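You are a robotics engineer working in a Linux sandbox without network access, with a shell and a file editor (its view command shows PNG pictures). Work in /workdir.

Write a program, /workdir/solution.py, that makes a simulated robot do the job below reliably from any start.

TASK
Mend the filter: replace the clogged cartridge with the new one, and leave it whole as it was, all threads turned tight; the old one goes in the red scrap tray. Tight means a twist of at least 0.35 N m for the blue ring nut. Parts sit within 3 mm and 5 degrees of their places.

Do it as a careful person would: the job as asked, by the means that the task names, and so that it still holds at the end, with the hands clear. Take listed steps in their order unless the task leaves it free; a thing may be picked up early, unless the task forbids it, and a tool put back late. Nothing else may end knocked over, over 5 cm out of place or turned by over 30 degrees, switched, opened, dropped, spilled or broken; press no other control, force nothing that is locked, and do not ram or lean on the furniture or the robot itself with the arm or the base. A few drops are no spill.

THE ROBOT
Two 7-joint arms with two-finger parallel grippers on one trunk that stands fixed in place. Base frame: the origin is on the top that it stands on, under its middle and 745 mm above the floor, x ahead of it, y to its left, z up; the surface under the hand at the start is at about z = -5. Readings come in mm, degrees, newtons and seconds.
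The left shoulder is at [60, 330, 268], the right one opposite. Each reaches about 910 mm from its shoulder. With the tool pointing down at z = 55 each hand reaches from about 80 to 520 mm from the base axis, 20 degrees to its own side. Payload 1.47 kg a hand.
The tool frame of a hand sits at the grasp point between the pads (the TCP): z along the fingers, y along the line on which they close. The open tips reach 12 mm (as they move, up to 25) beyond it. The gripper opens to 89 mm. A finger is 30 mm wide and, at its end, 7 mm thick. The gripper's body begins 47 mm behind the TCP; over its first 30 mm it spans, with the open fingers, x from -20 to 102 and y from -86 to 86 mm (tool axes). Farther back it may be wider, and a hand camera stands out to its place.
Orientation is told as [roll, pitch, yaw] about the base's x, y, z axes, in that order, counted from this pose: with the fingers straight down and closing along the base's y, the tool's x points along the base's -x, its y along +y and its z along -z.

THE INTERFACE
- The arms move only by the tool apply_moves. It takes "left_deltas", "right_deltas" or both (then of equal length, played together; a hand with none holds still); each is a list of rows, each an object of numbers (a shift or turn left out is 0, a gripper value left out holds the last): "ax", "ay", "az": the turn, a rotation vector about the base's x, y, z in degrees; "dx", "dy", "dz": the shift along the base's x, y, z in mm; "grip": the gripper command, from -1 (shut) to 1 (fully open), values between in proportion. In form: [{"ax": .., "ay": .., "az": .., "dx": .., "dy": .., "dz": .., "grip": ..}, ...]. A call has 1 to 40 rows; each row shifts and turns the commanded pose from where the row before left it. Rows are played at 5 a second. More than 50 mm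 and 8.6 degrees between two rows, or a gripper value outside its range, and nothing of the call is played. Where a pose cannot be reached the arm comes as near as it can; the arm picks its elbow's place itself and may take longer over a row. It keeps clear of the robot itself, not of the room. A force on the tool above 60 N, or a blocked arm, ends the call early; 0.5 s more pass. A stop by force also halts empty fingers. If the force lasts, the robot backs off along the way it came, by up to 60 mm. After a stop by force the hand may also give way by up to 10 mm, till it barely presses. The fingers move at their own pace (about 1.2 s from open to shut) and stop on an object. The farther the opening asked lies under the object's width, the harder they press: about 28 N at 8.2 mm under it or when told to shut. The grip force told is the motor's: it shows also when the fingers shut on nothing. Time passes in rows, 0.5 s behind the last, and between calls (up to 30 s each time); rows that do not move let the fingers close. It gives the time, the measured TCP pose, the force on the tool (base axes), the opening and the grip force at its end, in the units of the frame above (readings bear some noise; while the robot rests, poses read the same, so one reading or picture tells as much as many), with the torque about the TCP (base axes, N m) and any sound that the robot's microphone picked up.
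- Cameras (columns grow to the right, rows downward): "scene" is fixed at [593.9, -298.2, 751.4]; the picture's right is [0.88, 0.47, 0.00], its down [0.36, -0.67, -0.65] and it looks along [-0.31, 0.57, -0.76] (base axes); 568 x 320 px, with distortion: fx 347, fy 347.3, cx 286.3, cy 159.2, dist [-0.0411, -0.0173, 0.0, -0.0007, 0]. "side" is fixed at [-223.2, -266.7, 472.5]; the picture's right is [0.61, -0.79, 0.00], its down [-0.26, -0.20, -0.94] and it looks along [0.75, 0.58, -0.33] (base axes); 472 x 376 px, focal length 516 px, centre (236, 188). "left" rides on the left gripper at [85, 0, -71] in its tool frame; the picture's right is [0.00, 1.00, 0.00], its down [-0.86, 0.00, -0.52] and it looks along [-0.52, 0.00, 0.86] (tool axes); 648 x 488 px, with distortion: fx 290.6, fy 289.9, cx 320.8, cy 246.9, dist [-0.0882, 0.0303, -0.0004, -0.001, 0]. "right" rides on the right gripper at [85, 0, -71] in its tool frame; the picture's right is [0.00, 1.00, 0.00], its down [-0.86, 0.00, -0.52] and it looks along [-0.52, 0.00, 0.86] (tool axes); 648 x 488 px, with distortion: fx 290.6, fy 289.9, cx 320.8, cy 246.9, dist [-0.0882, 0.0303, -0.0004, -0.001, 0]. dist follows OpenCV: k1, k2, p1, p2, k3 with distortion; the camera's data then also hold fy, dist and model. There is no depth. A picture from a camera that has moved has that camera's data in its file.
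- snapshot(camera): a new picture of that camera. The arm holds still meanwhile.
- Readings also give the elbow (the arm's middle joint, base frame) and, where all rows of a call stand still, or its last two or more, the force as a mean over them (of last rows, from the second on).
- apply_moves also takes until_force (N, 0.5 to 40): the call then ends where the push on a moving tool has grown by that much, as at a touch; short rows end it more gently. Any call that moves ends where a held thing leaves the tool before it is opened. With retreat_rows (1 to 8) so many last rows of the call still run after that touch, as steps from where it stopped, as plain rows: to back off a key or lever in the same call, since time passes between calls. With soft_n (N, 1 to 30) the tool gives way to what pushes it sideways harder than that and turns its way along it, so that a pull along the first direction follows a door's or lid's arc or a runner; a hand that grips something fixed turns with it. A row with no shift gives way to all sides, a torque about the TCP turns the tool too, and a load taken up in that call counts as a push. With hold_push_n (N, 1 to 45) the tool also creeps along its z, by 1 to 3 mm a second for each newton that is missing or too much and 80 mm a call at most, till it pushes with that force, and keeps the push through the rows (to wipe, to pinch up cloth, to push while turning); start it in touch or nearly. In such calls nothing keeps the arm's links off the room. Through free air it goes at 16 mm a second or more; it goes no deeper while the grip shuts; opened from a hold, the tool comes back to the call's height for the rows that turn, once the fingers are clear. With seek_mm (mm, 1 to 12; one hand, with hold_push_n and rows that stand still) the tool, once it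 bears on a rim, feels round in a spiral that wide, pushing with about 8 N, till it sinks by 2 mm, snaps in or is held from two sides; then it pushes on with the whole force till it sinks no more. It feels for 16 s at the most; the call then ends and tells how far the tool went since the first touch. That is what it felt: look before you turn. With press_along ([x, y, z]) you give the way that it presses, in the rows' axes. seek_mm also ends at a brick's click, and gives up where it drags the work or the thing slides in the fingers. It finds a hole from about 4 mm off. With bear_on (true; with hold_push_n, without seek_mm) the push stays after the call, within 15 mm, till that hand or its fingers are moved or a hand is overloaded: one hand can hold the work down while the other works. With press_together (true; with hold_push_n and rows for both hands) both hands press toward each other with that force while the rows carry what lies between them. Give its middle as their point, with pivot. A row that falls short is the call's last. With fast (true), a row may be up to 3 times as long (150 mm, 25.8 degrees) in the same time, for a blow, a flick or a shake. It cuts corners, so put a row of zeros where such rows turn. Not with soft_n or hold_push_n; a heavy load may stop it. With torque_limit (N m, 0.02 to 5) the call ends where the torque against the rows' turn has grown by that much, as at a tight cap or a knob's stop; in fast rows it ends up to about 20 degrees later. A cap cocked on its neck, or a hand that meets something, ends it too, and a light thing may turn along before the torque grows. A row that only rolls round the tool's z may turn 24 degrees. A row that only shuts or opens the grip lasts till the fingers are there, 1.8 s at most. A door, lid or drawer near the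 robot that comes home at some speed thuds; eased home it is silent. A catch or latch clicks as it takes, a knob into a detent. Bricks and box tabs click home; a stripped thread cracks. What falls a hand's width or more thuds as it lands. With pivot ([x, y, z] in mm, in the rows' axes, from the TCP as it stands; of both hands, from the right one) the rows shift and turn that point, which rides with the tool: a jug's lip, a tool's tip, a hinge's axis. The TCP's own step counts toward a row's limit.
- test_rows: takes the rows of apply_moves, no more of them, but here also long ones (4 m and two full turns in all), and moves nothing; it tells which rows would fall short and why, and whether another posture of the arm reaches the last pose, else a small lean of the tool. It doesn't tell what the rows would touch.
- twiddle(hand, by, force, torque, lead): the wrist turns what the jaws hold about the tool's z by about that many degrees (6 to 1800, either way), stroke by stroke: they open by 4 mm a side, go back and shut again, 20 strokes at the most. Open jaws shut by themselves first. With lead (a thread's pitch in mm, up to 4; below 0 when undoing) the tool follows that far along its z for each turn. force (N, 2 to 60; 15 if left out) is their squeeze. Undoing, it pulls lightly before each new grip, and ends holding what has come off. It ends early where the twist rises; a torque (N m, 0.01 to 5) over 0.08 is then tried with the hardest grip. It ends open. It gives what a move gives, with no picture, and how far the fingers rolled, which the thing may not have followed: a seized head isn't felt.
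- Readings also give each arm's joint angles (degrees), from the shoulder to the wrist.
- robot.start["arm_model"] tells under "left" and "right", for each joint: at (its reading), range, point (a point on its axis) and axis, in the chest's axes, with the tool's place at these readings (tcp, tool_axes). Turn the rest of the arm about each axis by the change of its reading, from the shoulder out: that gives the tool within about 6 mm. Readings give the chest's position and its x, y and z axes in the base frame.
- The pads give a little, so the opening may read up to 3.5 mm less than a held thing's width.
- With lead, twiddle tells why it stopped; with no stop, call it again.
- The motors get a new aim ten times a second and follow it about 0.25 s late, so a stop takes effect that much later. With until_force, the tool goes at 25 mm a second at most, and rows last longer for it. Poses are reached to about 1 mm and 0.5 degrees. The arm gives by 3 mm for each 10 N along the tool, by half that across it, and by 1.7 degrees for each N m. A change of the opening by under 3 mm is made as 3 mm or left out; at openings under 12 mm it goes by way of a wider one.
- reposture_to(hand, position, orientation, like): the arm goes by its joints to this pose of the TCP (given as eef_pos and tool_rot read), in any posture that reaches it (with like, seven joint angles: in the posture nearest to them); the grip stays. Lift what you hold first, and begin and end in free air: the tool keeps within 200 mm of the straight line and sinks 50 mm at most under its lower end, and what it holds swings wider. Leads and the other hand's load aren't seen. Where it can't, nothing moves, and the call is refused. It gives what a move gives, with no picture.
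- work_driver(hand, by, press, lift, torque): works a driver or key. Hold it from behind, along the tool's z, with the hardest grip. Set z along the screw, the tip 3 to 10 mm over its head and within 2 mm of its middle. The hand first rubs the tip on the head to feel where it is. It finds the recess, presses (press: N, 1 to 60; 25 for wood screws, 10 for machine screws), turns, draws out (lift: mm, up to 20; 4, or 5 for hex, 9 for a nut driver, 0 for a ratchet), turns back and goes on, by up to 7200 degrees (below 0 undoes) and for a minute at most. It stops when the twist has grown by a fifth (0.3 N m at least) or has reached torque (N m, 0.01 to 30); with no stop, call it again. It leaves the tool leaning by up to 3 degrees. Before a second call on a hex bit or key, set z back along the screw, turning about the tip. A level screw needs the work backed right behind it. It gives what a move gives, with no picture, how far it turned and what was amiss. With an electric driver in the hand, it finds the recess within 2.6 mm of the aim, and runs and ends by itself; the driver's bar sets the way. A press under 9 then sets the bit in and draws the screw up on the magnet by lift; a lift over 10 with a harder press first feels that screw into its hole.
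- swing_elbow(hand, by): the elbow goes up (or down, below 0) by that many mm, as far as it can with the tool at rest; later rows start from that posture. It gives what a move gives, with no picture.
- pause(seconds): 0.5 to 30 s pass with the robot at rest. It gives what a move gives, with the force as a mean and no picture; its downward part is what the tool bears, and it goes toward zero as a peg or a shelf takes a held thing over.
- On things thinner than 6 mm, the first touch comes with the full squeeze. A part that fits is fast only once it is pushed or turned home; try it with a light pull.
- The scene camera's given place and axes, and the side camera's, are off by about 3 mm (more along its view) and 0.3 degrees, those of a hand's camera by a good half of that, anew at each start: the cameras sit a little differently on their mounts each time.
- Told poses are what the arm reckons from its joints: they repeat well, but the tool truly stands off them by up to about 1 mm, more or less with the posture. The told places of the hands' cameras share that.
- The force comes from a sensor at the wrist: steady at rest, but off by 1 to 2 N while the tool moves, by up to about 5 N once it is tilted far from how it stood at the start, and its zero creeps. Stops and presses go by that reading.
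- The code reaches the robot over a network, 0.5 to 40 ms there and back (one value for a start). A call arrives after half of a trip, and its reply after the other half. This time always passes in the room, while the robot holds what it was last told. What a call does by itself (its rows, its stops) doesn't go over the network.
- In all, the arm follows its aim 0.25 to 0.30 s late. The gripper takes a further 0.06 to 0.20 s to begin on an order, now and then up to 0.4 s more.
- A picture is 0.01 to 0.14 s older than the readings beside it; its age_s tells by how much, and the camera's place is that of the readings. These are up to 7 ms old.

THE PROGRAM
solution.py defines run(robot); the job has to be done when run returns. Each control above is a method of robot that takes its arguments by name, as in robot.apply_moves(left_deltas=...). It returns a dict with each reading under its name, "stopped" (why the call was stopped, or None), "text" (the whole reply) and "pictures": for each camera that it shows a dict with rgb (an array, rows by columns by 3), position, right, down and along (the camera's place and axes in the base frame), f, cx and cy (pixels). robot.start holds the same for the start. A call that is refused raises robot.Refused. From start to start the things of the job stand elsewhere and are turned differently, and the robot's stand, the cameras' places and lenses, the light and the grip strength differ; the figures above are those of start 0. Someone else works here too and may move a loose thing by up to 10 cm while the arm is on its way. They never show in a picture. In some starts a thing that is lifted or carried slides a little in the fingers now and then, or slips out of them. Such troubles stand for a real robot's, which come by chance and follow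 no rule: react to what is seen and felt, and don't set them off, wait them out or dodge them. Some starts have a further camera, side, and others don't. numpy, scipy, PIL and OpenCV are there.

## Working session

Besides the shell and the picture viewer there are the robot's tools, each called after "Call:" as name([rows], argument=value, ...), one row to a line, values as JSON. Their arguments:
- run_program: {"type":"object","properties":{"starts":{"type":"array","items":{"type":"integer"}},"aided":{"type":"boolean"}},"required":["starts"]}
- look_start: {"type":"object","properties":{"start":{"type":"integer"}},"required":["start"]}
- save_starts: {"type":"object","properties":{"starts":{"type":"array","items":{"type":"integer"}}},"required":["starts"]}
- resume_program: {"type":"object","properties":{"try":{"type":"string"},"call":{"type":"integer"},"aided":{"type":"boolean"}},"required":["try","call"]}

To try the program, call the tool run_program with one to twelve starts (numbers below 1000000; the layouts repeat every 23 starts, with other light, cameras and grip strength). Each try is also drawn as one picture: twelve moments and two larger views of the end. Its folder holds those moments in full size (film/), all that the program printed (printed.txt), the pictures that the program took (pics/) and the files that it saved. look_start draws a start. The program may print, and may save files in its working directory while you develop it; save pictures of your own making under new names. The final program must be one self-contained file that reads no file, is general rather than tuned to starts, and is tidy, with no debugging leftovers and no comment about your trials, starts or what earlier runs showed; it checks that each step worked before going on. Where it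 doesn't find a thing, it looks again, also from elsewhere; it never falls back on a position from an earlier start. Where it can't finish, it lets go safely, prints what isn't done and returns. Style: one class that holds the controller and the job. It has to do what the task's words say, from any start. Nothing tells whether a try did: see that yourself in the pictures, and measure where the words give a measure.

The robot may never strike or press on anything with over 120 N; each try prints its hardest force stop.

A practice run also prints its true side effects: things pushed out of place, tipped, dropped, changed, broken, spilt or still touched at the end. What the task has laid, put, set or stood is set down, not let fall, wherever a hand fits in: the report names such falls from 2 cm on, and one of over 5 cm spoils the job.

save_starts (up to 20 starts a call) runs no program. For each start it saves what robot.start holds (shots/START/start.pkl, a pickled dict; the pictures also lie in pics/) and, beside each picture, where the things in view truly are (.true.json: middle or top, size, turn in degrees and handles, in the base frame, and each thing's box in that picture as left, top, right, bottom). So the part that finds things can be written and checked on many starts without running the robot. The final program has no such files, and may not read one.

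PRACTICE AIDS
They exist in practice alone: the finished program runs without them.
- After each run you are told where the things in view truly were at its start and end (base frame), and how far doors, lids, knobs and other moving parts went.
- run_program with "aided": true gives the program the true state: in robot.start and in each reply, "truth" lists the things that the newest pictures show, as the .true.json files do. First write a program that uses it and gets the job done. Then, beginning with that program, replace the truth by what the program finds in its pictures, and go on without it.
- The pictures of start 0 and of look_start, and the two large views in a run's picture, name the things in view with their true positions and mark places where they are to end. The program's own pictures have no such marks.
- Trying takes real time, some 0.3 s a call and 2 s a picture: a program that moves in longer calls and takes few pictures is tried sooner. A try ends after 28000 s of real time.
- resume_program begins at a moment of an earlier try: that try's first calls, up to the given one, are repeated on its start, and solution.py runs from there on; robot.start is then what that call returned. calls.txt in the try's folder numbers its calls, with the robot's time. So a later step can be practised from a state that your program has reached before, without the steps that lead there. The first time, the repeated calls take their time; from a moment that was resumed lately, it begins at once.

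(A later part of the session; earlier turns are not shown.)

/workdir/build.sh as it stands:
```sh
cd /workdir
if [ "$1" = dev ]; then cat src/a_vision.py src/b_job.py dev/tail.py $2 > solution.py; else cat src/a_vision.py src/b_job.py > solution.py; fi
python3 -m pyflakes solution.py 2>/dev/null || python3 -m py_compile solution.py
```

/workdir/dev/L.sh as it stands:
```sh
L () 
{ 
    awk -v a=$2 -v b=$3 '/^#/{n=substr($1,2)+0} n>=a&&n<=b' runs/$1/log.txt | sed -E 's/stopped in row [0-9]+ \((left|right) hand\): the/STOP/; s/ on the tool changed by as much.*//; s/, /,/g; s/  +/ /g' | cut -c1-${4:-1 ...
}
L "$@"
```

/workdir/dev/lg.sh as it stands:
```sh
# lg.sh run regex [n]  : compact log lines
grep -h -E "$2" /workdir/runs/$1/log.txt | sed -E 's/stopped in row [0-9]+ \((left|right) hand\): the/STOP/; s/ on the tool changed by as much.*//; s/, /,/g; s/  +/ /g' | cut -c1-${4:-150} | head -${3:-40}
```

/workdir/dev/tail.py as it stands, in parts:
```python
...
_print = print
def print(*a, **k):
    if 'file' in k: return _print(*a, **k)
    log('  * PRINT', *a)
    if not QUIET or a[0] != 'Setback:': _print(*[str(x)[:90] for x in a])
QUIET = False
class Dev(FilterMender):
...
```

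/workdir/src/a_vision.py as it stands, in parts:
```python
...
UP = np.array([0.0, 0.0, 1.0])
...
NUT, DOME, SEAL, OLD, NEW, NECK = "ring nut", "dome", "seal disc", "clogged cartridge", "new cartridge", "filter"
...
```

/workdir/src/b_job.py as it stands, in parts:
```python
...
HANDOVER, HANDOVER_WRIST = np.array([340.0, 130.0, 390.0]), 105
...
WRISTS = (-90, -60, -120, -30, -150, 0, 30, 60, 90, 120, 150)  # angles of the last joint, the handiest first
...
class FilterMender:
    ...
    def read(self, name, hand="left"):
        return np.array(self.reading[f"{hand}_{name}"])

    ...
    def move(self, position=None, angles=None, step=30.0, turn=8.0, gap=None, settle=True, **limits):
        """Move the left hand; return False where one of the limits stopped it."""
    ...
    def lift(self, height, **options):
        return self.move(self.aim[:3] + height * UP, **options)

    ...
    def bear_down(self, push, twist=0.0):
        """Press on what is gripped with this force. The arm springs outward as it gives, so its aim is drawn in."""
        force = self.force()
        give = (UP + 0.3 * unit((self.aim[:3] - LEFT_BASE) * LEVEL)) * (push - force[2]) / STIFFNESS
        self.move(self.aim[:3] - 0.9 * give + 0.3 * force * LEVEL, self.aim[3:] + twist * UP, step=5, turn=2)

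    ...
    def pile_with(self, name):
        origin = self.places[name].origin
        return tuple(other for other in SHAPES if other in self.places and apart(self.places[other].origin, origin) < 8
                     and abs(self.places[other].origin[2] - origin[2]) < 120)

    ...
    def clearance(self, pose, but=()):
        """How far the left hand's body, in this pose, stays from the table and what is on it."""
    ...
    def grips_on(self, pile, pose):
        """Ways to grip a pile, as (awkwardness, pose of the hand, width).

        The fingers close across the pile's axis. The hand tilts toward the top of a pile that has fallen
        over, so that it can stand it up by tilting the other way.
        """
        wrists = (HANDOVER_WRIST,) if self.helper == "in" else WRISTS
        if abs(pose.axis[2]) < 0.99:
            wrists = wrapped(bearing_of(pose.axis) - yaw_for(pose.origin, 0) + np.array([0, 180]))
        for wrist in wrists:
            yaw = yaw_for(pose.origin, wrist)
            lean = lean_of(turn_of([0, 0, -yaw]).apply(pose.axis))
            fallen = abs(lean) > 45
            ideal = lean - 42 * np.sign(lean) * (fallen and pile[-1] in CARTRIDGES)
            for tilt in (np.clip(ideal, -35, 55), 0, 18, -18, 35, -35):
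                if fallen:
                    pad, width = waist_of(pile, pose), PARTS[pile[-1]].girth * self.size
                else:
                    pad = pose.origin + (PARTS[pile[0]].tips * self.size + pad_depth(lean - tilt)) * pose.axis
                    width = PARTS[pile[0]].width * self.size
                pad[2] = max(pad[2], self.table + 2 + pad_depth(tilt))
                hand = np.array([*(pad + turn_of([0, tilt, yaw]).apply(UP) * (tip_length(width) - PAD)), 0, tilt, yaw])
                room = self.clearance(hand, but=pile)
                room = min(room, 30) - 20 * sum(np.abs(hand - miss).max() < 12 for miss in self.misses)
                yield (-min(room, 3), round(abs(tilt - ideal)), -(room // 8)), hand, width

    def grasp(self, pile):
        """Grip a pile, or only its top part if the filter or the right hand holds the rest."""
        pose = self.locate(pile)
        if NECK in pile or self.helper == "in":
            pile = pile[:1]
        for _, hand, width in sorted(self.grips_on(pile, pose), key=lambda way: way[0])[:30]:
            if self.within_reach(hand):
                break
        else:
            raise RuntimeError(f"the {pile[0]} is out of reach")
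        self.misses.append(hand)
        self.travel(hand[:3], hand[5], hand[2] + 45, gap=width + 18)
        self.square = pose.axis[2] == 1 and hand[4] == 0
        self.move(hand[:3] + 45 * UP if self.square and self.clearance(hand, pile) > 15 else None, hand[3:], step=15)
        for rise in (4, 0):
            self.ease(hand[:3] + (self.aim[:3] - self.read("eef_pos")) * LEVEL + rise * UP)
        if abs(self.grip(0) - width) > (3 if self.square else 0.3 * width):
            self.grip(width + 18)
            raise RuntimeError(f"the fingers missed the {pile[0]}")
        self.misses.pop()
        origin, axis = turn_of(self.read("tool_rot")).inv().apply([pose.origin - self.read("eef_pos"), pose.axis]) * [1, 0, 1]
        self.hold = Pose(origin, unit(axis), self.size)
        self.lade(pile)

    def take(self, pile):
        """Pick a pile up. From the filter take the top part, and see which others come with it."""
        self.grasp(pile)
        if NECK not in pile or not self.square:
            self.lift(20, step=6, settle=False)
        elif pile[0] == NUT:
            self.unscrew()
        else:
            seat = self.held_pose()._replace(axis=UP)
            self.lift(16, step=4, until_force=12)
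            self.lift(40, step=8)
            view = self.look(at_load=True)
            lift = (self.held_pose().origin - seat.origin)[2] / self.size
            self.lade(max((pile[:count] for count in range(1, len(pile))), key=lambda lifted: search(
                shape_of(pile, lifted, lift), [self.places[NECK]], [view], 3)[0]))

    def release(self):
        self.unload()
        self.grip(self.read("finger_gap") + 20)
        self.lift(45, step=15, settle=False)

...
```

Call:
run_program(starts=[24,25,27,31,32,33], aided=true)

```text
start 24: the program ran to its end; ended at 244 s after 178 calls; force stops 0; side effects: lime filter was pushed out of place; picture: runs/017_start24/film.png
truly, at the start (base frame, mm): new cartridge middle [176.0, 113.0, 61.0], turned -121.0 degrees; white filter dome middle [342.0, 208.0, 144.0], turned -141.0 degrees; blue ring nut middle [342.0, 208.0, 125.0], turned -141.0 degrees; clogged cartridge middle [342.0, 208.0, 93.0], turned -141.0 degrees; filter scrap top [454.0, 408.0, 3.0], turned -135.0 degrees; limescale filter leaflet middle [456.0, 50.0, 132.0], turned -140.0 degrees; red scrap tray middle [454.0, 408.0, 14.0], turned -135.0 degrees; limescale filter middle [342.0, 208.0, 61.0], turned -141.0 degrees; yellow t-shirt middle [199.0, -156.0, 35.0], its own corners (two of the hem, then the upper outer ends) [[152.0, -90.0, 1.0], [214.0, -138.0, 1.0], [133.0, -230.0, 0.0], [218.0, -63.0, 2.0]], the middle of its top edge [216.0, -260.0, 1.0], 17% lying open
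truly, at the end (base frame, mm): new cartridge middle [176.0, 113.0, 61.0], turned -121.0 degrees; white filter dome middle [374.0, 557.0, 155.0], turned -49.0 degrees; blue ring nut middle [377.0, 553.0, 136.0], turned -47.0 degrees; clogged cartridge middle [381.0, 549.0, 104.0], turned -58.0 degrees; filter scrap top [465.0, 394.0, 3.0], turned -134.0 degrees; limescale filter middle [385.0, 544.0, 73.0], turned -48.0 degrees; red scrap tray middle [465.0, 394.0, 14.0], turned -134.0 degrees
Setback: there is no room on the table
Setback: there is no room on the table
Setback: there is no room on the table
Setback: there is no room on the table
Setback: there is no room on the table
Setback: there is no room on the table
Setback: there is no room on the table
Setback: there is no room on the table
Setback: there is no room on the table
Setback: there is no room on the table
Setback: there is no room on the table
Setback: there is no room on the table
Setback: there is no room on the table
Setback: there is no room on the table
Setback: there is no room on the table
Not done: the new cartridge is not seated; the ring nut is not seated; the ring nut is not tight; th

start 25: the program ran to its end; ended at 256 s after 178 calls; force stops 0; side effects: lime filter was pushed out of place; picture: runs/017_start25/film.png
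truly, at the start (base frame, mm): new cartridge middle [290.0, 41.0, 58.0], turned -144.0 degrees; white filter dome middle [443.0, 111.0, 142.0], turned -148.0 degrees; blue ring nut middle [443.0, 111.0, 123.0], turned -148.0 degrees; clogged cartridge middle [443.0, 111.0, 90.0], turned -148.0 degrees; filter scrap top [574.0, 278.0, 0.0], turned -162.0 degrees; limescale filter leaflet middle [558.0, -27.0, 128.0], turned -147.0 degrees; limescale filter middle [443.0, 111.0, 58.0], turned -148.0 degrees; spares tray middle [290.0, 41.0, 4.0], turned -144.0 degrees; red scrap tray middle [574.0, 278.0, 11.0], turned -162.0 degrees; yellow t-shirt middle [257.0, -233.0, 31.0], its own corners (two of the hem, then the upper outer ends) [[218.0, -163.0, -3.0], [274.0, -217.0, -3.0], [182.0, -299.0, -3.0], [287.0, -143.0, -2.0]], the middle of its top edge [261.0, -339.0, -3.0], 17% lying open
truly, at the end (base frame, mm): new cartridge middle [290.0, 41.0, 58.0], turned -144.0 degrees; white filter dome middle [473.0, 366.0, 142.0], turned -161.0 degrees; blue ring nut middle [473.0, 366.0, 123.0], turned -160.0 degrees; clogged cartridge middle [473.0, 366.0, 90.0], turned -165.0 degrees; filter scrap top [590.0, 242.0, 0.0], turned -160.0 degrees; limescale filter middle [473.0, 366.0, 58.0], turned -164.0 degrees; red scrap tray middle [590.0, 242.0, 11.0], turned -160.0 degrees; yellow t-shirt middle [257.0, -233.0, 31.0], its own corners (two of the hem, then the upper outer ends) [[218.0, -163.0, -3.0], [274.0, -217.0, -3.0], [182.0, -299.0, -3.0], [287.0, -143.0, -2.0]], the middle of its top edge [261.0, -339.0, -3.0], 17% lying open
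Setback: there is no room on the table
Setback: there is no room on the table
Setback: there is no room on the table
Setback: there is no room on the table
Setback: there is no room on the table
Setback: there is no room on the table
Setback: there is no room on the table
Setback: there is no room on the table
Setback: there is no room on the table
Setback: there is no room on the table
Setback: there is no room on the table
Setback: there is no room on the table
Setback: there is no room on the table
Setback: there is no room on the table
Setback: there is no room on the table
Not done: the new cartridge is not seated; the ring nut is not seated; the ring nut is not tight; th

start 27: the program ran to its end; ended at 352 s after 226 calls; force stops 0; side effects: lime filter was pushed out of place; picture: runs/017_start27/film.png
truly, at the start (base frame, mm): new cartridge middle [273.0, -59.0, 57.0], turned -129.0 degrees; white filter dome middle [380.0, 67.0, 134.0], turned -122.0 degrees; blue ring nut middle [380.0, 67.0, 117.0], turned -122.0 degrees; clogged cartridge middle [380.0, 67.0, 86.0], turned -122.0 degrees; filter scrap top [482.0, 252.0, 3.0], turned -119.0 degrees; limescale filter leaflet middle [562.0, 9.0, 131.0], turned -123.0 degrees; limescale filter middle [380.0, 67.0, 57.0], turned -122.0 degrees; red scrap tray middle [482.0, 252.0, 15.0], turned -119.0 degrees; spares tray middle [273.0, -59.0, 7.0], turned -129.0 degrees; yellow t-shirt middle [365.0, -324.0, 34.0], its own corners (two of the hem, then the upper outer ends) [[299.0, -278.0, 0.0], [373.0, -302.0, 0.0], [327.0, -416.0, 0.0], [352.0, -230.0, 2.0]], the middle of its top edge [415.0, -417.0, 0.0], 17% lying open
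truly, at the end (base frame, mm): new cartridge middle [273.0, -59.0, 57.0], turned -129.0 degrees; white filter dome middle [329.0, 349.0, 134.0], turned -41.0 degrees; blue ring nut middle [328.0, 349.0, 117.0], turned -42.0 degrees; clogged cartridge middle [329.0, 350.0, 86.0], turned -42.0 degrees; filter scrap top [482.0, 252.0, 3.0], turned -119.0 degrees; limescale filter middle [328.0, 349.0, 57.0], turned -42.0 degrees; red scrap tray middle [482.0, 252.0, 15.0], turned -119.0 degrees; yellow t-shirt middle [365.0, -324.0, 34.0], its own corners (two of the hem, then the upper outer ends) [[299.0, -278.0, 0.0], [373.0, -302.0, 0.0], [327.0, -416.0, 0.0], [352.0, -230.0, 2.0]], the middle of its top edge [415.0, -417.0, 0.0], 17% lying open
Setback: there is no room on the table
Setback: there is no room on the table
Setback: there is no room on the table
Setback: there is no room on the table
Setback: there is no room on the table
Setback: there is no room on the table
Setback: there is no room on the table
Setback: there is no room on the table
Setback: there is no room on the table
Setback: there is no room on the table
Setback: there is no room on the table
Setback: there is no room on the table
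Setback: there is no room on the table
Setback: there is no room on the table
Setback: there is no room on the table
Not done: the new cartridge is not seated; the ring nut is not seated; the ring nut is not tight; th

start 31: the program ran to its end; ended at 228 s after 171 calls; force stops 0; side effects: lime filter was pushed out of place; picture: runs/017_start31/film.png
truly, at the start (base frame, mm): new cartridge middle [401.0, 31.0, 56.0], turned -81.0 degrees; white filter dome middle [433.0, 198.0, 135.0], turned -91.0 degrees; blue ring nut middle [433.0, 198.0, 116.0], turned -91.0 degrees; clogged cartridge middle [433.0, 198.0, 86.0], turned -91.0 degrees; filter scrap top [359.0, 411.0, 2.0], turned -121.0 degrees; red scrap tray middle [359.0, 411.0, 13.0], turned -121.0 degrees; spares tray middle [401.0, 31.0, 5.0], turned -81.0 degrees; limescale filter middle [433.0, 198.0, 56.0], turned -91.0 degrees; teal beach shorts middle [626.0, 614.0, 31.0], its own corners (two of the hem, then the upper outer ends) [[581.0, 626.0, -1.0], [587.0, 496.0, -1.0], [691.0, 494.0, 3.0], [721.0, 642.0, 0.0]], the middle of its top edge [645.0, 538.0, -1.0], 18% lying open; limescale filter leaflet middle [639.0, 184.0, 130.0], turned -91.0 degrees; yellow t-shirt middle [618.0, -146.0, 33.0], its own corners (two of the hem, then the upper outer ends) [[538.0, -140.0, -1.0], [614.0, -124.0, -1.0], [632.0, -245.0, -1.0], [559.0, -72.0, 0.0]], the middle of its top edge [709.0, -201.0, -1.0], 17% lying open
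truly, at the end (base frame, mm): new cartridge middle [401.0, 31.0, 56.0], turned -81.0 degrees; white filter dome middle [200.0, 35.0, 135.0], turned -171.0 degrees; blue ring nut middle [201.0, 35.0, 116.0], turned -171.0 degrees; clogged cartridge middle [201.0, 35.0, 86.0], turned -171.0 degrees; filter scrap top [359.0, 411.0, 2.0], turned -121.0 degrees; limescale filter middle [201.0, 35.0, 56.0], turned -171.0 degrees; spares tray middle [401.0, 31.0, 5.0], turned -81.0 degrees
Setback: there is no room on the table
Setback: there is no room on the table
Setback: there is no room on the table
Setback: there is no room on the table
Setback: there is no room on the table
Setback: there is no room on the table
Setback: there is no room on the table
Setback: there is no room on the table
Setback: there is no room on the table
Setback: there is no room on the table
Setback: the left arm fell short
Setback: there is no room on the table
Setback: there is no room on the table
Setback: there is no room on the table
Setback: there is no room on the table
Not done: the new cartridge is not seated; the ring nut is not seated; the ring nut is not tight; th

start 32: the program ran to its end; ended at 434 s after 204 calls; force stops 0; side effects: lime filter was pushed out of place; picture: runs/017_start32/film.png
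truly, at the start (base frame, mm): new cartridge middle [290.0, -39.0, 51.0], turned -106.0 degrees; white filter dome middle [387.0, 97.0, 132.0], turned -121.0 degrees; blue ring nut middle [387.0, 97.0, 113.0], turned -121.0 degrees; clogged cartridge middle [387.0, 97.0, 82.0], turned -121.0 degrees; filter scrap top [430.0, 324.0, -5.0], turned -102.0 degrees; limescale filter leaflet middle [570.0, 37.0, 123.0], turned -122.0 degrees; red scrap tray middle [430.0, 324.0, 7.0], turned -102.0 degrees; spares tray middle [290.0, -39.0, -1.0], turned -106.0 degrees; limescale filter middle [387.0, 97.0, 51.0], turned -121.0 degrees; yellow t-shirt middle [377.0, -294.0, 26.0], its own corners (two of the hem, then the upper outer ends) [[311.0, -249.0, -8.0], [385.0, -272.0, -8.0], [340.0, -387.0, -8.0], [363.0, -200.0, -6.0]], the middle of its top edge [428.0, -387.0, -8.0], 17% lying open; teal beach shorts middle [762.0, 362.0, 24.0], its own corners (two of the hem, then the upper outer ends) [[729.0, 394.0, -8.0], [669.0, 279.0, -8.0], [759.0, 226.0, -4.0], [858.0, 339.0, -7.0]], the middle of its top edge [741.0, 287.0, -8.0], 18% lying open
truly, at the end (base frame, mm): new cartridge middle [290.0, -39.0, 51.0], turned -106.0 degrees; white filter dome middle [170.0, 525.0, 132.0], turned 42.0 degrees; blue ring nut middle [170.0, 525.0, 113.0], turned 42.0 degrees; clogged cartridge middle [170.0, 525.0, 82.0], turned 42.0 degrees; filter scrap top [430.0, 324.0, -5.0], turned -102.0 degrees; limescale filter middle [170.0, 525.0, 51.0], turned 42.0 degrees; yellow t-shirt middle [377.0, -294.0, 26.0], its own corners (two of the hem, then the upper outer ends) [[311.0, -249.0, -8.0], [385.0, -272.0, -8.0], [340.0, -387.0, -8.0], [363.0, -200.0, -6.0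]], the middle of its top edge [428.0, -387.0, -8.0], 17% lying open; red scrap tray middle [430.0, 324.0, 7.0], turned -102.0 degrees
Setback: there is no room on the table
Setback: there is no room on the table
Setback: there is no room on the table
Setback: there is no room on the table
Setback: there is no room on the table
Setback: there is no room on the table
Setback: there is no room on the table
Setback: there is no room on the table
Setback: there is no room on the table
Setback: there is no room on the table
Setback: there is no room on the table
Setback: there is no room on the table
Setback: there is no room on the table
Setback: there is no room on the table
Setback: there is no room on the table
Not done: the new cartridge is not seated; the ring nut is not seated; the ring nut is not tight; th

start 33: the program ran to its end; ended at 200 s after 172 calls; force stops 0; side effects: lime filter was pushed out of place; picture: runs/017_start33/film.png
truly, at the start (base frame, mm): new cartridge middle [408.0, -2.0, 55.0], turned -91.0 degrees; white filter dome middle [450.0, 151.0, 132.0], turned -97.0 degrees; blue ring nut middle [450.0, 151.0, 114.0], turned -97.0 degrees; clogged cartridge middle [450.0, 151.0, 84.0], turned -97.0 degrees; filter scrap top [420.0, 351.0, 2.0], turned -112.0 degrees; red scrap tray middle [420.0, 351.0, 13.0], turned -112.0 degrees; limescale filter middle [450.0, 151.0, 55.0], turned -97.0 degrees; spares tray middle [408.0, -2.0, 6.0], turned -91.0 degrees; limescale filter leaflet middle [621.0, 152.0, 131.0], turned -97.0 degrees
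truly, at the end (base frame, mm): new cartridge middle [408.0, -2.0, 55.0], turned -91.0 degrees; white filter dome middle [208.0, -37.0, 132.0], turned 124.0 degrees; blue ring nut middle [207.0, -38.0, 114.0], turned 129.0 degrees; clogged cartridge middle [207.0, -37.0, 84.0], turned 124.0 degrees; filter scrap top [420.0, 351.0, 2.0], turned -112.0 degrees; limescale filter middle [207.0, -38.0, 55.0], turned 129.0 degrees; spares tray middle [408.0, -2.0, 6.0], turned -91.0 degrees
Setback: there is no room on the table
Setback: there is no room on the table
Setback: there is no room on the table
Setback: there is no room on the table
Setback: there is no room on the table
Setback: there is no room on the table
Setback: there is no room on the table
Setback: there is no room on the table
Setback: there is no room on the table
Setback: there is no room on the table
Setback: there is no room on the table
Setback: there is no room on the table
Setback: there is no room on the table
Setback: there is no room on the table
Setback: there is no room on the table
Not done: the new cartridge is not seated; the ring nut is not seated; the ring nut is not tight; th
```

```bash
cd /workdir && for k in 24 25 27 31 32 33; do bash dev/lg.sh 017_start$k '\* feel|refine' 3; bash dev/lg.sh 017_start$k 'true limescale' 1; done; bash dev/lg.sh 017_start25 '==|\*' 6; bash dev/L.sh 017_start25 20 40 130
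```

```text
 refine [342.47 208.34 125.73] 1.05 [ 1.48 -0.25 -0.06 0.06 0.05 0.01] [0.68 0.68 0.56 0.7 0.69]
 * feel 1.98 -0.46
 true limescale filter [342,208,-1,123,-141,0]
 refine [443.26 110.7 122.72] 1.07 [ 1.04 0.24 0.39 -0.02 0.09 0.04] [0.69 0.67 0.58 0.66 0.68]
 * feel -3.19 -3.88
 true limescale filter [443,111,-4,121,-148,0]
 refine [380.43 67.77 117.74] 0.99 [ 0.52 -0.06 -0.03 -0.08 0.17 0.11] [0.69 0.68 0.62 0.67 0.63]
 * feel 1.31 -1.91
 true limescale filter [380,67,-1,115,-122,0]
 refine [432.74 197.87 116.58] 0.99 [ 1.82 -0.53 -0.84 -0.27 0.21 0.1 ] [0.58 0.69 0.64 0.64 0.45]
 * feel -0.75 -2.68
 true limescale filter [433,198,-2,115,-91,0]
 refine [388.01 97.44 113.57] 1.01 [ 1.07 -2.4 -1.56 -0.02 -0.11 -0.12] [0.61 0.64 0.6 0.62 0.53]
 * feel -6.04 -7.97
 true limescale filter [387,97,-9,111,-121,0]
 refine [450.42 151.1 116.25] 0.97 [ 0.6 1.79 1.06 -0.08 -0.13 -0.08] [0.65 0.68 0.64 0.66 0.58]
 * feel 1.85 -2.07
 true limescale filter [450,151,-2,112,-97,0]
== load () mounted False astray []
 * feel -3.19 -3.88
== load () mounted [('ring',0.0),('dome',0.0),('seal',0.0),('clog',0.0)] astray []
== load ('ring nut',) mounted [('dome',0.0),('seal',0.0),('clog',0.0)] astray []
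 * PRINT Setback: there is no room on the table
== load ('ring nut',) mounted [('dome',0.0),('seal',0.0),('clog',0.0)] astray []
#21 survey/feel_height/feel_height/grip l t33 [445.1,108.5,201.9] [-0.2,0.0,60.3] F [0.2,-0.0,-0.1] T 0.0 gap 0.0 j357 -4 -0 -90
#22 survey/feel_height/feel_height l t34 [443.2,110.7,197.3] [-0.2,0.0,60.3] F [0.2,-0.2,-0.2] T 0.0 gap 0.0 j357 -4 -0 -90
#23 survey/feel_height/feel_height/lift l t36 [443.3,110.6,184.7] [-0.1,0.0,60.3] F [-0.1,0.0,0.5] T 0.0 gap 0.0 j357 -4 -0 -90 ST
#24 survey/feel_height/feel_height/lift l t37 [443.1,110.6,199.7] [-0.2,0.0,60.3] F [0.1,-0.1,-0.1] T -0.01 gap 0.0 j357 -4 -0 -90
 * feel -3.19 -3.88
#25 survey/lookouts/travel l t40 [265.2,150.3,450.5] [0.0,0.1,8.6] F [-0.0,-0.1,-0.0] T -0.01 gap 88.8 j357 -2 -1 -129
== load () mounted [('ring',0.0),('dome',0.0),('seal',0.0),('clog',0.0)] astray []
#27 take/grasp/locate/views_of/travel l t48 [441.7,110.0,201.3] [0.1,0.1,-120.0] F [0.3,-0.2,-0.4] T 0.0 gap 88.8 j357 29 2 88
#29 take/grasp/locate/views_of/roll l t50 [442.2,110.0,200.9] [0.0,0.0,60.0] F [0.2,-0.3,-0.1] T -0.01 gap 88.8 j357 21 2 -91
#30 take/grasp/locate/views_of/travel l t51 [442.1,110.0,201.0] [0.0,-0.1,60.2] F [0.1,-0.3,0.0] T -0.01 gap 88.8 j357 21 2 -91
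 measure 0.64 [443.19 111.07 121.99] moved [-0.07 0.37 -0.04]
#33 take/grasp/travel l t54 [437.9,117.4,195.0] [0.0,-0.1,120.3] F [0.2,-0.4,0.1] T 0.0 gap 74.0 j357 22 2 -32
#34 take/grasp l t56 [438.0,117.1,194.4] [0.1,34.9,120.4] F [0.3,0.0,-0.7] T -0.01 gap 74.0 j357 10 54 -78
#35 take/grasp/ease l t59 [439.4,117.9,144.5] [0.1,34.9,120.4] F [0.2,0.0,-0.8] T 0.0 gap 74.0 j357 8 67 -92
#36 take/grasp/ease l t60 [439.6,117.9,140.0] [0.1,34.9,120.4] F [0.2,0.1,-0.8] T 0.01 gap 74.0 j357 8 69 -94
#37 take/grasp/grip l t62 [439.1,117.6,140.2] [0.1,34.9,120.3] F [-0.0,0.1,-0.2] T 0.01 gap 57.2 j357 8 69 -94
#38 take/lift l t64 [438.8,117.4,159.8] [0.1,34.7,120.2] F [0.0,0.2,-18.4] T 0.01 gap 57.2 j357 9 62 -87
== load ('ring nut',) mounted [('dome',0.0),('seal',0.0),('clog',0.0)] astray []
#39 deliver/park/travel/lift l t66 [440.5,117.2,221.6] [0.1,34.7,120.2] F [0.1,0.0,-18.5] T 0.01 gap 57.2 j357 10 48 -73
#40 deliver/park/travel l t68 [438.9,117.3,219.9] [0.2,-0.1,120.2] F [0.4,-0.3,-17.7] T -0.01 gap 57.2 j357 25 3 -33
```

```bash
cd /workdir && python3 - <<'E'
p='src/b_job.py'; s=open(p).read()
s=s.replace('''        wrists = (HANDOVER_WRIST,) if self.helper == "in" else WRISTS
''','''        whole = self.pile_with(pile[0])
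        wrists = (HANDOVER_WRIST,) if self.helper == "in" else WRISTS
''')
s=s.replace('''            for tilt in (np.clip(ideal, -35, 55), 0, 18, -18, 35, -35):''','''            for tilt in (np.clip(ideal, -35, 55), 0, 18, -18, 35, -35) if pile == whole or lean else (0,):''')
s=s.replace('''                room = self.clearance(hand, but=pile)
                room = min(room, 30) - 20''','''                room = min(self.clearance(hand, whole), 30) - 20''')
s=s.replace('''        self.move(hand[:3] + 45 * UP if self.square and self.clearance(hand, pile) > 15 else None, hand[3:], step=15)''',
'''        roomy = self.square and self.clearance(hand, self.pile_with(pile[0])) > 15
        self.move(hand[:3] + 45 * UP if roomy else None, hand[3:], step=15)''')
s=s.replace('''            self.lift(20, step=6, settle=False)
        elif pile[0] == NUT:''','''            if not self.lift(20, step=5, settle=False, until_force=8):
                self.bear_down(0)
                self.release()
                raise RuntimeError(f"the {pile[0]} is caught on something")
        elif pile[0] == NUT:''')
open(p,'w').write(s)
p='dev/tail.py'; s=open(p).read()
s=s.replace('''    if not QUIET or a[0] != 'Setback:': _print(*[str(x)[:90] for x in a])
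''','''    if (not QUIET or a[0] != 'Setback:') and a not in SAID: _print(*[str(x)[:90] for x in a])
    SAID.append(a)
    if SAID.count(a) > 3: raise SystemError('repeated')
SAID = []
''')
open(p,'w').write(s)
E
./build.sh dev
```

```text
(no output)
```

Call:
run_program(starts=[25,31], aided=true)

```text
start 25: the program ran to its end; ended at 657 s after 384 calls; force stops 0; side effects: none; picture: runs/018_start25/film.png
truly, at the start (base frame, mm): new cartridge middle [290.0, 41.0, 58.0], turned -144.0 degrees; white filter dome middle [443.0, 111.0, 142.0], turned -148.0 degrees; blue ring nut middle [443.0, 111.0, 123.0], turned -148.0 degrees; clogged cartridge middle [443.0, 111.0, 90.0], turned -148.0 degrees; filter scrap top [574.0, 278.0, 0.0], turned -162.0 degrees; limescale filter leaflet middle [558.0, -27.0, 128.0], turned -147.0 degrees; limescale filter middle [443.0, 111.0, 58.0], turned -148.0 degrees; spares tray middle [290.0, 41.0, 4.0], turned -144.0 degrees; red scrap tray middle [574.0, 278.0, 11.0], turned -162.0 degrees; yellow t-shirt middle [257.0, -233.0, 31.0], its own corners (two of the hem, then the upper outer ends) [[218.0, -163.0, -3.0], [274.0, -217.0, -3.0], [182.0, -299.0, -3.0], [287.0, -143.0, -2.0]], the middle of its top edge [261.0, -339.0, -3.0], 17% lying open
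truly, at the end (base frame, mm): new cartridge middle [443.0, 111.0, 90.0], turned -129.0 degrees; white filter dome middle [444.0, 111.0, 142.0], turned -162.0 degrees; blue ring nut middle [444.0, 111.0, 123.0], turned -115.0 degrees; clogged cartridge middle [570.0, 280.0, 58.0], turned -126.0 degrees; filter scrap top [574.0, 278.0, 0.0], turned -162.0 degrees; red scrap tray middle [574.0, 278.0, 11.0], turned -162.0 degrees; limescale filter middle [444.0, 111.0, 58.0], turned -148.0 degrees; limescale filter leaflet middle [558.0, -27.0, 128.0], turned -147.0 degrees; yellow t-shirt middle [257.0, -233.0, 31.0], its own corners (two of the hem, then the upper outer ends) [[218.0, -163.0, -3.0], [274.0, -217.0, -3.0], [182.0, -299.0, -3.0], [287.0, -143.0, -2.0]], the middle of its top edge [261.0, -339.0, -3.0], 17% lying open; teal beach shorts middle [898.0, 177.0, 29.0], its own corners (two of the hem, then the upper outer ends) [[883.0, 221.0, -3.0], [777.0, 145.0, -3.0], [833.0, 57.0, 1.0], [973.0, 114.0, -2.0]], the middle of its top edge [844.0, 120.0, -3.0], 18% lying open
The filter is mended.

start 31: the program ran to its end; ended at 746 s after 467 calls; force stops 0; side effects: none; picture: runs/018_start31/film.png
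truly, at the start (base frame, mm): new cartridge middle [401.0, 31.0, 56.0], turned -81.0 degrees; white filter dome middle [433.0, 198.0, 135.0], turned -91.0 degrees; blue ring nut middle [433.0, 198.0, 116.0], turned -91.0 degrees; clogged cartridge middle [433.0, 198.0, 86.0], turned -91.0 degrees; filter scrap top [359.0, 411.0, 2.0], turned -121.0 degrees; red scrap tray middle [359.0, 411.0, 13.0], turned -121.0 degrees; spares tray middle [401.0, 31.0, 5.0], turned -81.0 degrees; limescale filter middle [433.0, 198.0, 56.0], turned -91.0 degrees; teal beach shorts middle [626.0, 614.0, 31.0], its own corners (two of the hem, then the upper outer ends) [[581.0, 626.0, -1.0], [587.0, 496.0, -1.0], [691.0, 494.0, 3.0], [721.0, 642.0, 0.0]], the middle of its top edge [645.0, 538.0, -1.0], 18% lying open; limescale filter leaflet middle [639.0, 184.0, 130.0], turned -91.0 degrees; yellow t-shirt middle [618.0, -146.0, 33.0], its own corners (two of the hem, then the upper outer ends) [[538.0, -140.0, -1.0], [614.0, -124.0, -1.0], [632.0, -245.0, -1.0], [559.0, -72.0, 0.0]], the middle of its top edge [709.0, -201.0, -1.0], 17% lying open
truly, at the end (base frame, mm): new cartridge middle [431.0, 197.0, 86.0], turned -54.0 degrees; white filter dome middle [431.0, 197.0, 134.0], turned -93.0 degrees; blue ring nut middle [430.0, 197.0, 116.0], turned 43.0 degrees; clogged cartridge middle [358.0, 410.0, 56.0], turned -57.0 degrees; filter scrap top [359.0, 411.0, 2.0], turned -121.0 degrees; red scrap tray middle [359.0, 411.0, 13.0], turned -121.0 degrees; limescale filter middle [430.0, 197.0, 56.0], turned -92.0 degrees; limescale filter leaflet middle [639.0, 184.0, 130.0], turned -91.0 degrees; teal beach shorts middle [626.0, 614.0, 31.0], its own corners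 (two of the hem, then the upper outer ends) [[581.0, 626.0, -1.0], [587.0, 496.0, -1.0], [691.0, 494.0, 3.0], [721.0, 642.0, 0.0]], the middle of its top edge [645.0, 538.0, -1.0], 18% lying open
Setback: the seal disc does not go on the filter
The filter is mended.
```

```bash
cd /workdir && bash dev/lg.sh 018_start31 '==|\*|measure' 100 120
```

```text
== load () mounted False astray []
 * feel -0.99 -2.52
== load () mounted [('ring',0.0),('dome',0.0),('seal',0.0),('clog',0.0)] astray []
 measure 0.47 [432.98 197.95 114.51] moved [ 0.25 0.11 -0.32]
== load ('ring nut',) mounted [('dome',0.0),('seal',0.0),('clog',0.0)] astray []
 * hold [0. 0. 0.] [0. 0. 1.]
 * release ('ring nut',) [293.29 157.47 5.81] [-0. 0. 1.] sag -0.66
== load () mounted [('dome',0.0),('seal',0.0),('clog',0.0)] astray []
 measure 0.59 [432.73 198.07 114.88] moved [-0.25 0.12 0.05]
== load ('dome',) mounted [('seal',0.0),('clog',0.0)] astray []
 * hold [0. 0. 0.] [ 0.01 -0. 1. ]
 * release ('dome',) [281.79 239.5 -6.21] [-0. 0. 1.] sag 0.25
== load () mounted [('seal',0.0),('clog',0.0)] astray []
 measure 0.44 [432.8 197.71 114.72] moved [ 0.08 -0.36 -0.11]
== load ('seal disc','clogged cartridge') mounted [] astray []
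 * hold [0. 0. 0.] [0.01 0. 1. ]
== load ('seal disc',) mounted [] astray []
 * hold [0. 0. 0.] [0.01 0. 1. ]
 * release ('seal disc',) [223.9 68.6 -1.98] [ 0. -0. 1.] sag 0.51
== load () mounted [] astray []
 measure 0.28 [340.02 126.46 388.4 ] moved [-0.64 -0.95 -1.02]
== load ('clogged cartridge',) mounted [] astray []
== load ('clogged cartridge',) mounted [] astray []
 * hold [0. 0. 0.] [0.01 0. 1. ]
 * release ('clogged cartridge',) [358.07 410.42 83.81] [ 0. -0. 1.] sag 2.72
 measure 0.35 [358.05 410.34 83.96] moved [-0.01 -0.08 0.16]
== load () mounted [] astray []
 measure 0.73 [432.95 198.44 114.25] moved [ 0.15 0.73 -0.59]
 measure 0.64 [401.01 31.23 84.29] moved [-0.99 0.73 -0.74]
== load ('new cartridge',) mounted [] astray []
 * hold [ 0. 0. -4.5] [ 0. -0. 1.]
 * press ('new cartridge',) 78.55
 * release ('new cartridge',) [432.48 197.68 107.89] [-0.02 0. 1. ] sag 26.59
== load () mounted [('new ',-6.9)] astray []
 measure 0.57 [432.53 198.1 114.85] moved [0.04 0.41 6.95]
 measure 0.57 [224.29 68.63 -2.84] moved [ 0.38 0.03 -0.86]
== load ('seal disc',) mounted [('new ',0.0)] astray []
 * hold [0. 0. 0.] [ 0. -0. 1.]
 * release ('seal disc',) [432.93 198.62 138.66] [-0. -0. 1.] sag 141.14
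 * PRINT Setback: the seal disc does not go on the filter
== load () mounted [('seal',23.8),('new ',0.0)] astray []
 measure 0.41 [432.96 197.77 114.65] moved [ 0.03 -0.85 -24. ]
 measure 0.6 [281.68 239.78 -6.58] moved [-0.11 0.28 -0.36]
== load ('dome',) mounted [('seal',-0.2),('new ',0.0)] astray []
 * hold [0. 0. 0.] [-0. -0. 1.]
 * press ('dome',) 0.29
 * release ('dome',) [432.97 198.2 114.52] [-0. -0. 1.] sag 120.91
== load () mounted [('dome',-0.3),('seal',-0.2),('new ',0.0)] astray []
 measure 0.55 [432.73 198.1 114.8 ] moved [-0.24 -0.1 0.27]
 measure 0.54 [293.27 157.87 6.13] moved [-0.01 0.41 0.32]
== load ('ring nut',) mounted [('dome',-0.0),('seal',-0.2),('new ',0.0)] astray []
 * hold [0. 0. 4.5] [-0. -0. 1.]
 * tighten 2.49
#358 deliver/fit/tighten/tighten l t620 [432.2,198.1,131.2] [0.3,0.1,-148.5] F [-0.7,1.8,2.1] T -0.07 gap 51.4 j357 -10 
#414 deliver/fit/tighten/tighten l t684 [430.7,197.3,130.0] [0.5,0.0,-53.8] F [0.6,-0.6,-0.6] T -0.2 gap 52.1 j357 -3 -1
== load () mounted [('ring',2.5),('dome',-0.0),('seal',-0.2),('new ',0.0)] astray []
 measure 0.5 [431.08 196.8 114.63] moved [-1.64 -0.87 -2.7 ]
 measure 0.38 [358.04 410.27 84.03] moved [-0.02 -0.07 0.07]
 * PRINT The filter is mended.
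```

```bash
cd /workdir && grep -E "pull_tight" runs/018_start25/log.txt | awk '{for(i=1;i<=NF;i++) if($i=="T") printf "%s ", $(i+1)} END{print ""}'; grep -E "pull_tight" runs/018_start31/log.txt | awk '{for(i=1;i<=NF;i++) if($i=="T") printf "%s ", $(i+1)} END{print ""}'; bash dev/lg.sh 018_start25 'press_home|\* press' 40 130 | sed -E 's/deliver.fit.press_home.press_home//'
```

```text
-0.01 0.17 0.18 0.03 0.17 0.2 0.11 0.27 0.18 0.08 0.45 0.17 0.3 0.51 0.41 0.41 0.78 0.28 0.52 0.7 0.41 0.54 0.83 0.81 0.29 0.91 0.53 0.37 0.78 0.48 0.55 0.81 0.76 0.33 0.83 0.78 0.2 0.05 
-0.13 0.31 0.4 0.33 0.29 0.26 0.25 0.51 0.45 0.52 0.44 0.44 0.37 0.36 0.27 0.27 0.32 0.27 0.19 0.2 0.31 0.33 0.28 0.19 0.17 0.18 0.18 0.21 0.22 0.22 0.12 0.13 0.16 0.14 0.23 0.2 0.2 0.53 0.36 0.33 0.5 0.3 -0.14 0.16 0.23 -0.18 0.29 0.26 0.03 -0.12 -0.17 0.07 0.08 0.07 0.23 0.23 0.2 0.26 0.2 0.07 0.31 0.28 0.27 0.27 0.27 0.27 0.34 0.31 0.31 0.36 0.34 0.35 0.24 0.23 0.21 0.5 0.47 0.45 0.55 0.48 0.49 0.68 0.62 0.57 0.54 0.5 0.34 0.15 
 * press ('new cartridge',) -1.63
#194  l t350 [444.6,111.1,148.9] [-0.1,0.0,59.7] F [-2.4,1.1,8.1] T 0.01 gap 14.8 j357 3 -0 -91
#195  l t351 [444.6,111.1,148.9] [-0.2,0.0,59.7] F [-2.0,0.7,14.0] T 0.02 gap 14.8 j357 3 -0 -91
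#196 /bear_down l t352 [444.5,111.1,148.9] [-0.1,0.0,59.7] F [-0.1,-0.1,2.6] T 0.0 gap 14.8 j357 
#197 /release/release/grip l t354 [444.5,111.2,148.1] [-0.1,0.0,59.9] F [0.2,-0.1,0.7] T 0.0 gap 
#198 /release/release/lift l t355 [443.8,111.6,192.8] [-0.2,0.0,59.9] F [0.2,-0.4,-0.1] T 0.0 gap
 * press ('seal disc',) 20.82
#225  l t398 [443.2,110.9,174.8] [-0.2,0.3,60.0] F [-0.6,0.2,7.1] T 0.0 gap 25.2 j357 -24 -1 -90
#226  l t399 [443.6,110.6,174.7] [-0.4,0.2,60.0] F [-3.0,2.1,16.0] T 0.0 gap 25.2 j357 -24 -1 -90
#227  l t400 [443.5,110.7,174.6] [-0.8,0.3,60.1] F [-4.4,3.6,24.2] T 0.0 gap 25.2 j357 -24 -1 -90
#228  l t402 [443.2,111.0,174.5] [-1.4,0.4,60.0] F [-2.3,1.7,28.6] T 0.0 gap 25.2 j357 -24 -1 -90
#229  l t403 [443.6,110.8,172.1] [-1.8,0.4,60.0] F [-3.2,1.6,33.8] T 0.0 gap 25.2 j357 -23 -1 -90
#230  l t404 [443.5,110.8,168.7] [-2.1,0.1,60.0] F [-0.5,0.2,35.4] T 0.0 gap 25.2 j357 -23 -1 -89
#231  l t406 [444.1,110.5,160.3] [-2.1,0.1,60.0] F [-0.5,1.3,37.5] T 0.0 gap 25.2 j357 -23 -1 -90
#232  l t407 [444.1,110.4,153.0] [-2.3,0.2,59.9] F [-0.1,0.6,37.9] T 0.0 gap 25.2 j357 -23 -0 -90
#233  l t409 [444.2,110.4,151.8] [-2.0,0.3,59.8] F [-1.9,1.4,43.0] T -0.05 gap 25.2 j357 -23 0 -9
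#234  l t410 [444.2,110.5,151.7] [-2.0,0.4,59.8] F [-4.3,1.8,50.2] T -0.02 gap 25.2 j357 -23 0 -9
#235 /bear_down l t412 [442.3,111.6,151.9] [-1.1,0.1,59.9] F [3.6,-2.5,6.1] T 0.01 gap 25.2 j357 
#236 /release/release/grip l t414 [442.3,111.7,151.9] [-1.2,0.0,59.9] F [0.3,-0.1,0.3] T 0.0 gap 
#237 /release/release/lift l t415 [439.2,114.0,191.6] [-0.1,0.0,59.9] F [0.1,-0.2,0.2] T -0.01 ga
 * press ('dome',) 1.04
#265  l t460 [444.6,109.7,160.4] [-0.2,0.0,60.1] F [-1.4,0.9,8.2] T -0.01 gap 35.2 j357 -33 -0 -9
#266  l t462 [444.6,109.6,160.2] [-0.5,0.0,60.1] F [-2.5,1.7,15.0] T 0.01 gap 35.2 j357 -33 -0 -9
#267 /bear_down l t463 [444.3,110.0,160.6] [-0.3,0.0,60.1] F [0.2,-0.3,0.9] T -0.01 gap 35.2 j357
#268 /release/release/grip l t465 [444.3,110.0,160.6] [-0.3,0.0,60.1] F [0.2,-0.2,0.3] T -0.01 ga
#269 /release/release/lift l t466 [444.5,109.8,205.9] [-0.3,0.0,60.1] F [0.1,-0.1,0.0] T -0.01 ga
```

```bash
cd /workdir && for r in 013_start13 013_start21 013_start23 015_start26 015_start27 015_start28 015_start29 015_start30 015_start32 018_start25 018_start31; do echo $r $(grep -h 'true blue ring' runs/$r/log.txt | sed -n '1p;$p' | sed 's/.*nut//; s/ //g') $(grep -h 'true limescale filter \[' runs/$r/log.txt | sed -n '1p;$p' | sed 's/.*filter//; s/ //g'); done; grep -n "load ('seal disc',) mounted \[('new" runs/018_start31/log.txt; awk '/load \(.seal disc.,\) mounted \[\(.new/{f=1} f{print; n++} n>22{exit}' runs/018_start31/log.txt | sed -E 's/stopped in row [0-9]+ \((left|right) hand\): the/STOP/; s/, /,/g; s/j357.*//' | cut -c1-130
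```

```text
013_start13 [341,227,111,133,-90,0] [340,227,111,133,-172,0] [341,227,-2,120,-90,0] [340,227,-2,120,-90,0]
013_start21 [431,104,117,139,-146,0] [432,104,116,139,30,0] [431,104,-1,126,-146,0] [432,104,-1,126,-146,0]
013_start23 [436,144,104,125,-105,0] [436,145,104,125,49,0] [436,144,-5,113,-105,0] [436,145,-5,113,-105,0]
015_start26 [394,85,103,123,-124,0] [393,86,103,123,63,0] [394,85,-2,111,-124,0] [393,86,-2,111,-124,0]
015_start27 [380,67,106,127,-122,0] [378,69,106,126,-9,0] [380,67,-1,115,-122,0] [378,69,-1,115,-122,0]
015_start28 [428,11,99,120,-93,0] [428,11,99,119,100,0] [428,11,-8,108,-93,0] [428,11,-8,108,-93,0]
015_start29 [422,214,108,129,-89,0] [421,214,107,128,-169,0] [422,214,-2,116,-89,0] [421,214,-2,116,-89,0]
015_start30 [358,202,108,130,-145,0] [355,204,108,130,55,0] [358,202,-4,117,-145,0] [355,204,-4,117,-151,0]
015_start32 [387,97,103,124,-121,0] [390,97,102,124,76,0] [387,97,-9,111,-121,0] [390,97,-9,111,-134,0]
018_start25 [443,111,112,134,-148,0] [444,111,111,134,-115,0] [443,111,-4,121,-148,0] [444,111,-4,121,-148,0]
018_start31 [433,198,106,127,-91,0] [430,197,106,127,43,0] [433,198,-2,115,-91,0] [430,197,-2,115,-92,0]
242:== load ('seal disc',) mounted [('new ', 0.0)] astray []
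== load ('seal disc',) mounted [('new ',0.0)] astray []
#228 deliver/fit/views_of/travel/lift l t396 [224.3,69.0,203.6] [-0.2,-0.2,32.4] F [0.5,0.1,-0.5] T 0.01 gap 22.8 
#229 deliver/fit/views_of/travel l t399 [443.2,228.7,203.1] [-0.1,0.1,70.8] F [0.2,-0.0,-0.1] T 0.02 gap 22.8 
      true black seal disc [443,228,172,191,-92,0]
  * hold [0. 0. 0.] [ 0. -0.  1.]
#232 deliver/fit/travel l t400 [431.4,195.9,202.9] [-0.1,0.0,70.8] F [0.1,-0.1,-0.0] T 0.02 gap 22.8 
#233 deliver/fit/steer l t402 [431.5,196.8,184.5] [-0.1,0.0,70.8] F [0.4,-0.1,-0.3] T 0.02 gap 22.8 
#234 deliver/fit/steer l t403 [433.2,199.7,179.4] [-0.1,0.0,70.8] F [0.3,0.4,-0.4] T 0.01 gap 22.8 
#235 deliver/fit/steer l t404 [433.8,199.9,176.7] [-0.1,0.0,70.8] F [-0.1,-0.1,-0.4] T 0.01 gap 22.8 
#236 deliver/fit/lift l t406 [434.1,199.6,170.4] [-0.1,0.0,70.8] F [-0.4,-0.2,0.1] T 0.02 gap 22.8 
#237 deliver/fit/steer l t407 [433.4,201.0,180.2] [0.1,-0.4,70.8] F [0.1,0.1,-0.3] T 0.01 gap 22.8 
#238 deliver/fit/steer l t408 [434.1,200.6,178.1] [0.1,-0.4,70.8] F [0.0,0.2,-0.5] T 0.02 gap 22.8 
#239 deliver/fit/lift l t410 [434.0,200.1,170.8] [0.2,-0.4,70.8] F [-0.7,0.2,0.3] T 0.02 gap 22.8 
#240 deliver/fit/steer l t411 [432.7,198.1,181.0] [0.1,-0.4,70.8] F [0.2,0.3,-0.5] T 0.02 gap 22.8 
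#241 deliver/fit/steer l t412 [432.7,199.0,177.5] [0.1,-0.4,70.8] F [0.2,0.2,-0.5] T 0.01 gap 22.8 
#242 deliver/fit/lift l t414 [432.9,198.8,168.8] [0.1,-0.4,70.8] F [0.1,0.4,-0.7] T 0.02 gap 22.8 
#243 deliver/fit/steer l t415 [432.3,199.2,181.0] [0.1,-0.4,70.8] F [-0.2,0.2,-0.4] T 0.01 gap 22.8 
#244 deliver/fit/steer l t416 [432.0,200.1,177.7] [0.1,-0.4,70.8] F [0.0,0.1,-0.5] T 0.01 gap 22.8 
#245 deliver/fit/lift l t418 [432.8,199.9,170.0] [0.0,-0.2,70.8] F [-0.2,-2.0,0.3] T 0.02 gap 22.8 
#246 deliver/fit/steer l t419 [434.7,199.3,180.3] [0.0,-0.3,70.8] F [-0.3,0.4,0.0] T 0.01 gap 22.8 
#247 deliver/fit/steer l t420 [434.3,199.4,177.5] [0.0,-0.3,70.8] F [0.2,0.3,-0.5] T 0.0 gap 22.8 
#248 deliver/fit/lift l t422 [434.3,199.5,170.7] [0.0,-0.3,70.8] F [-0.3,0.3,0.2] T 0.01 gap 22.8 
#249 deliver/fit/steer l t423 [433.9,202.1,180.1] [0.0,-0.3,70.8] F [-0.1,0.2,-0.4] T 0.01 gap 22.8 
```

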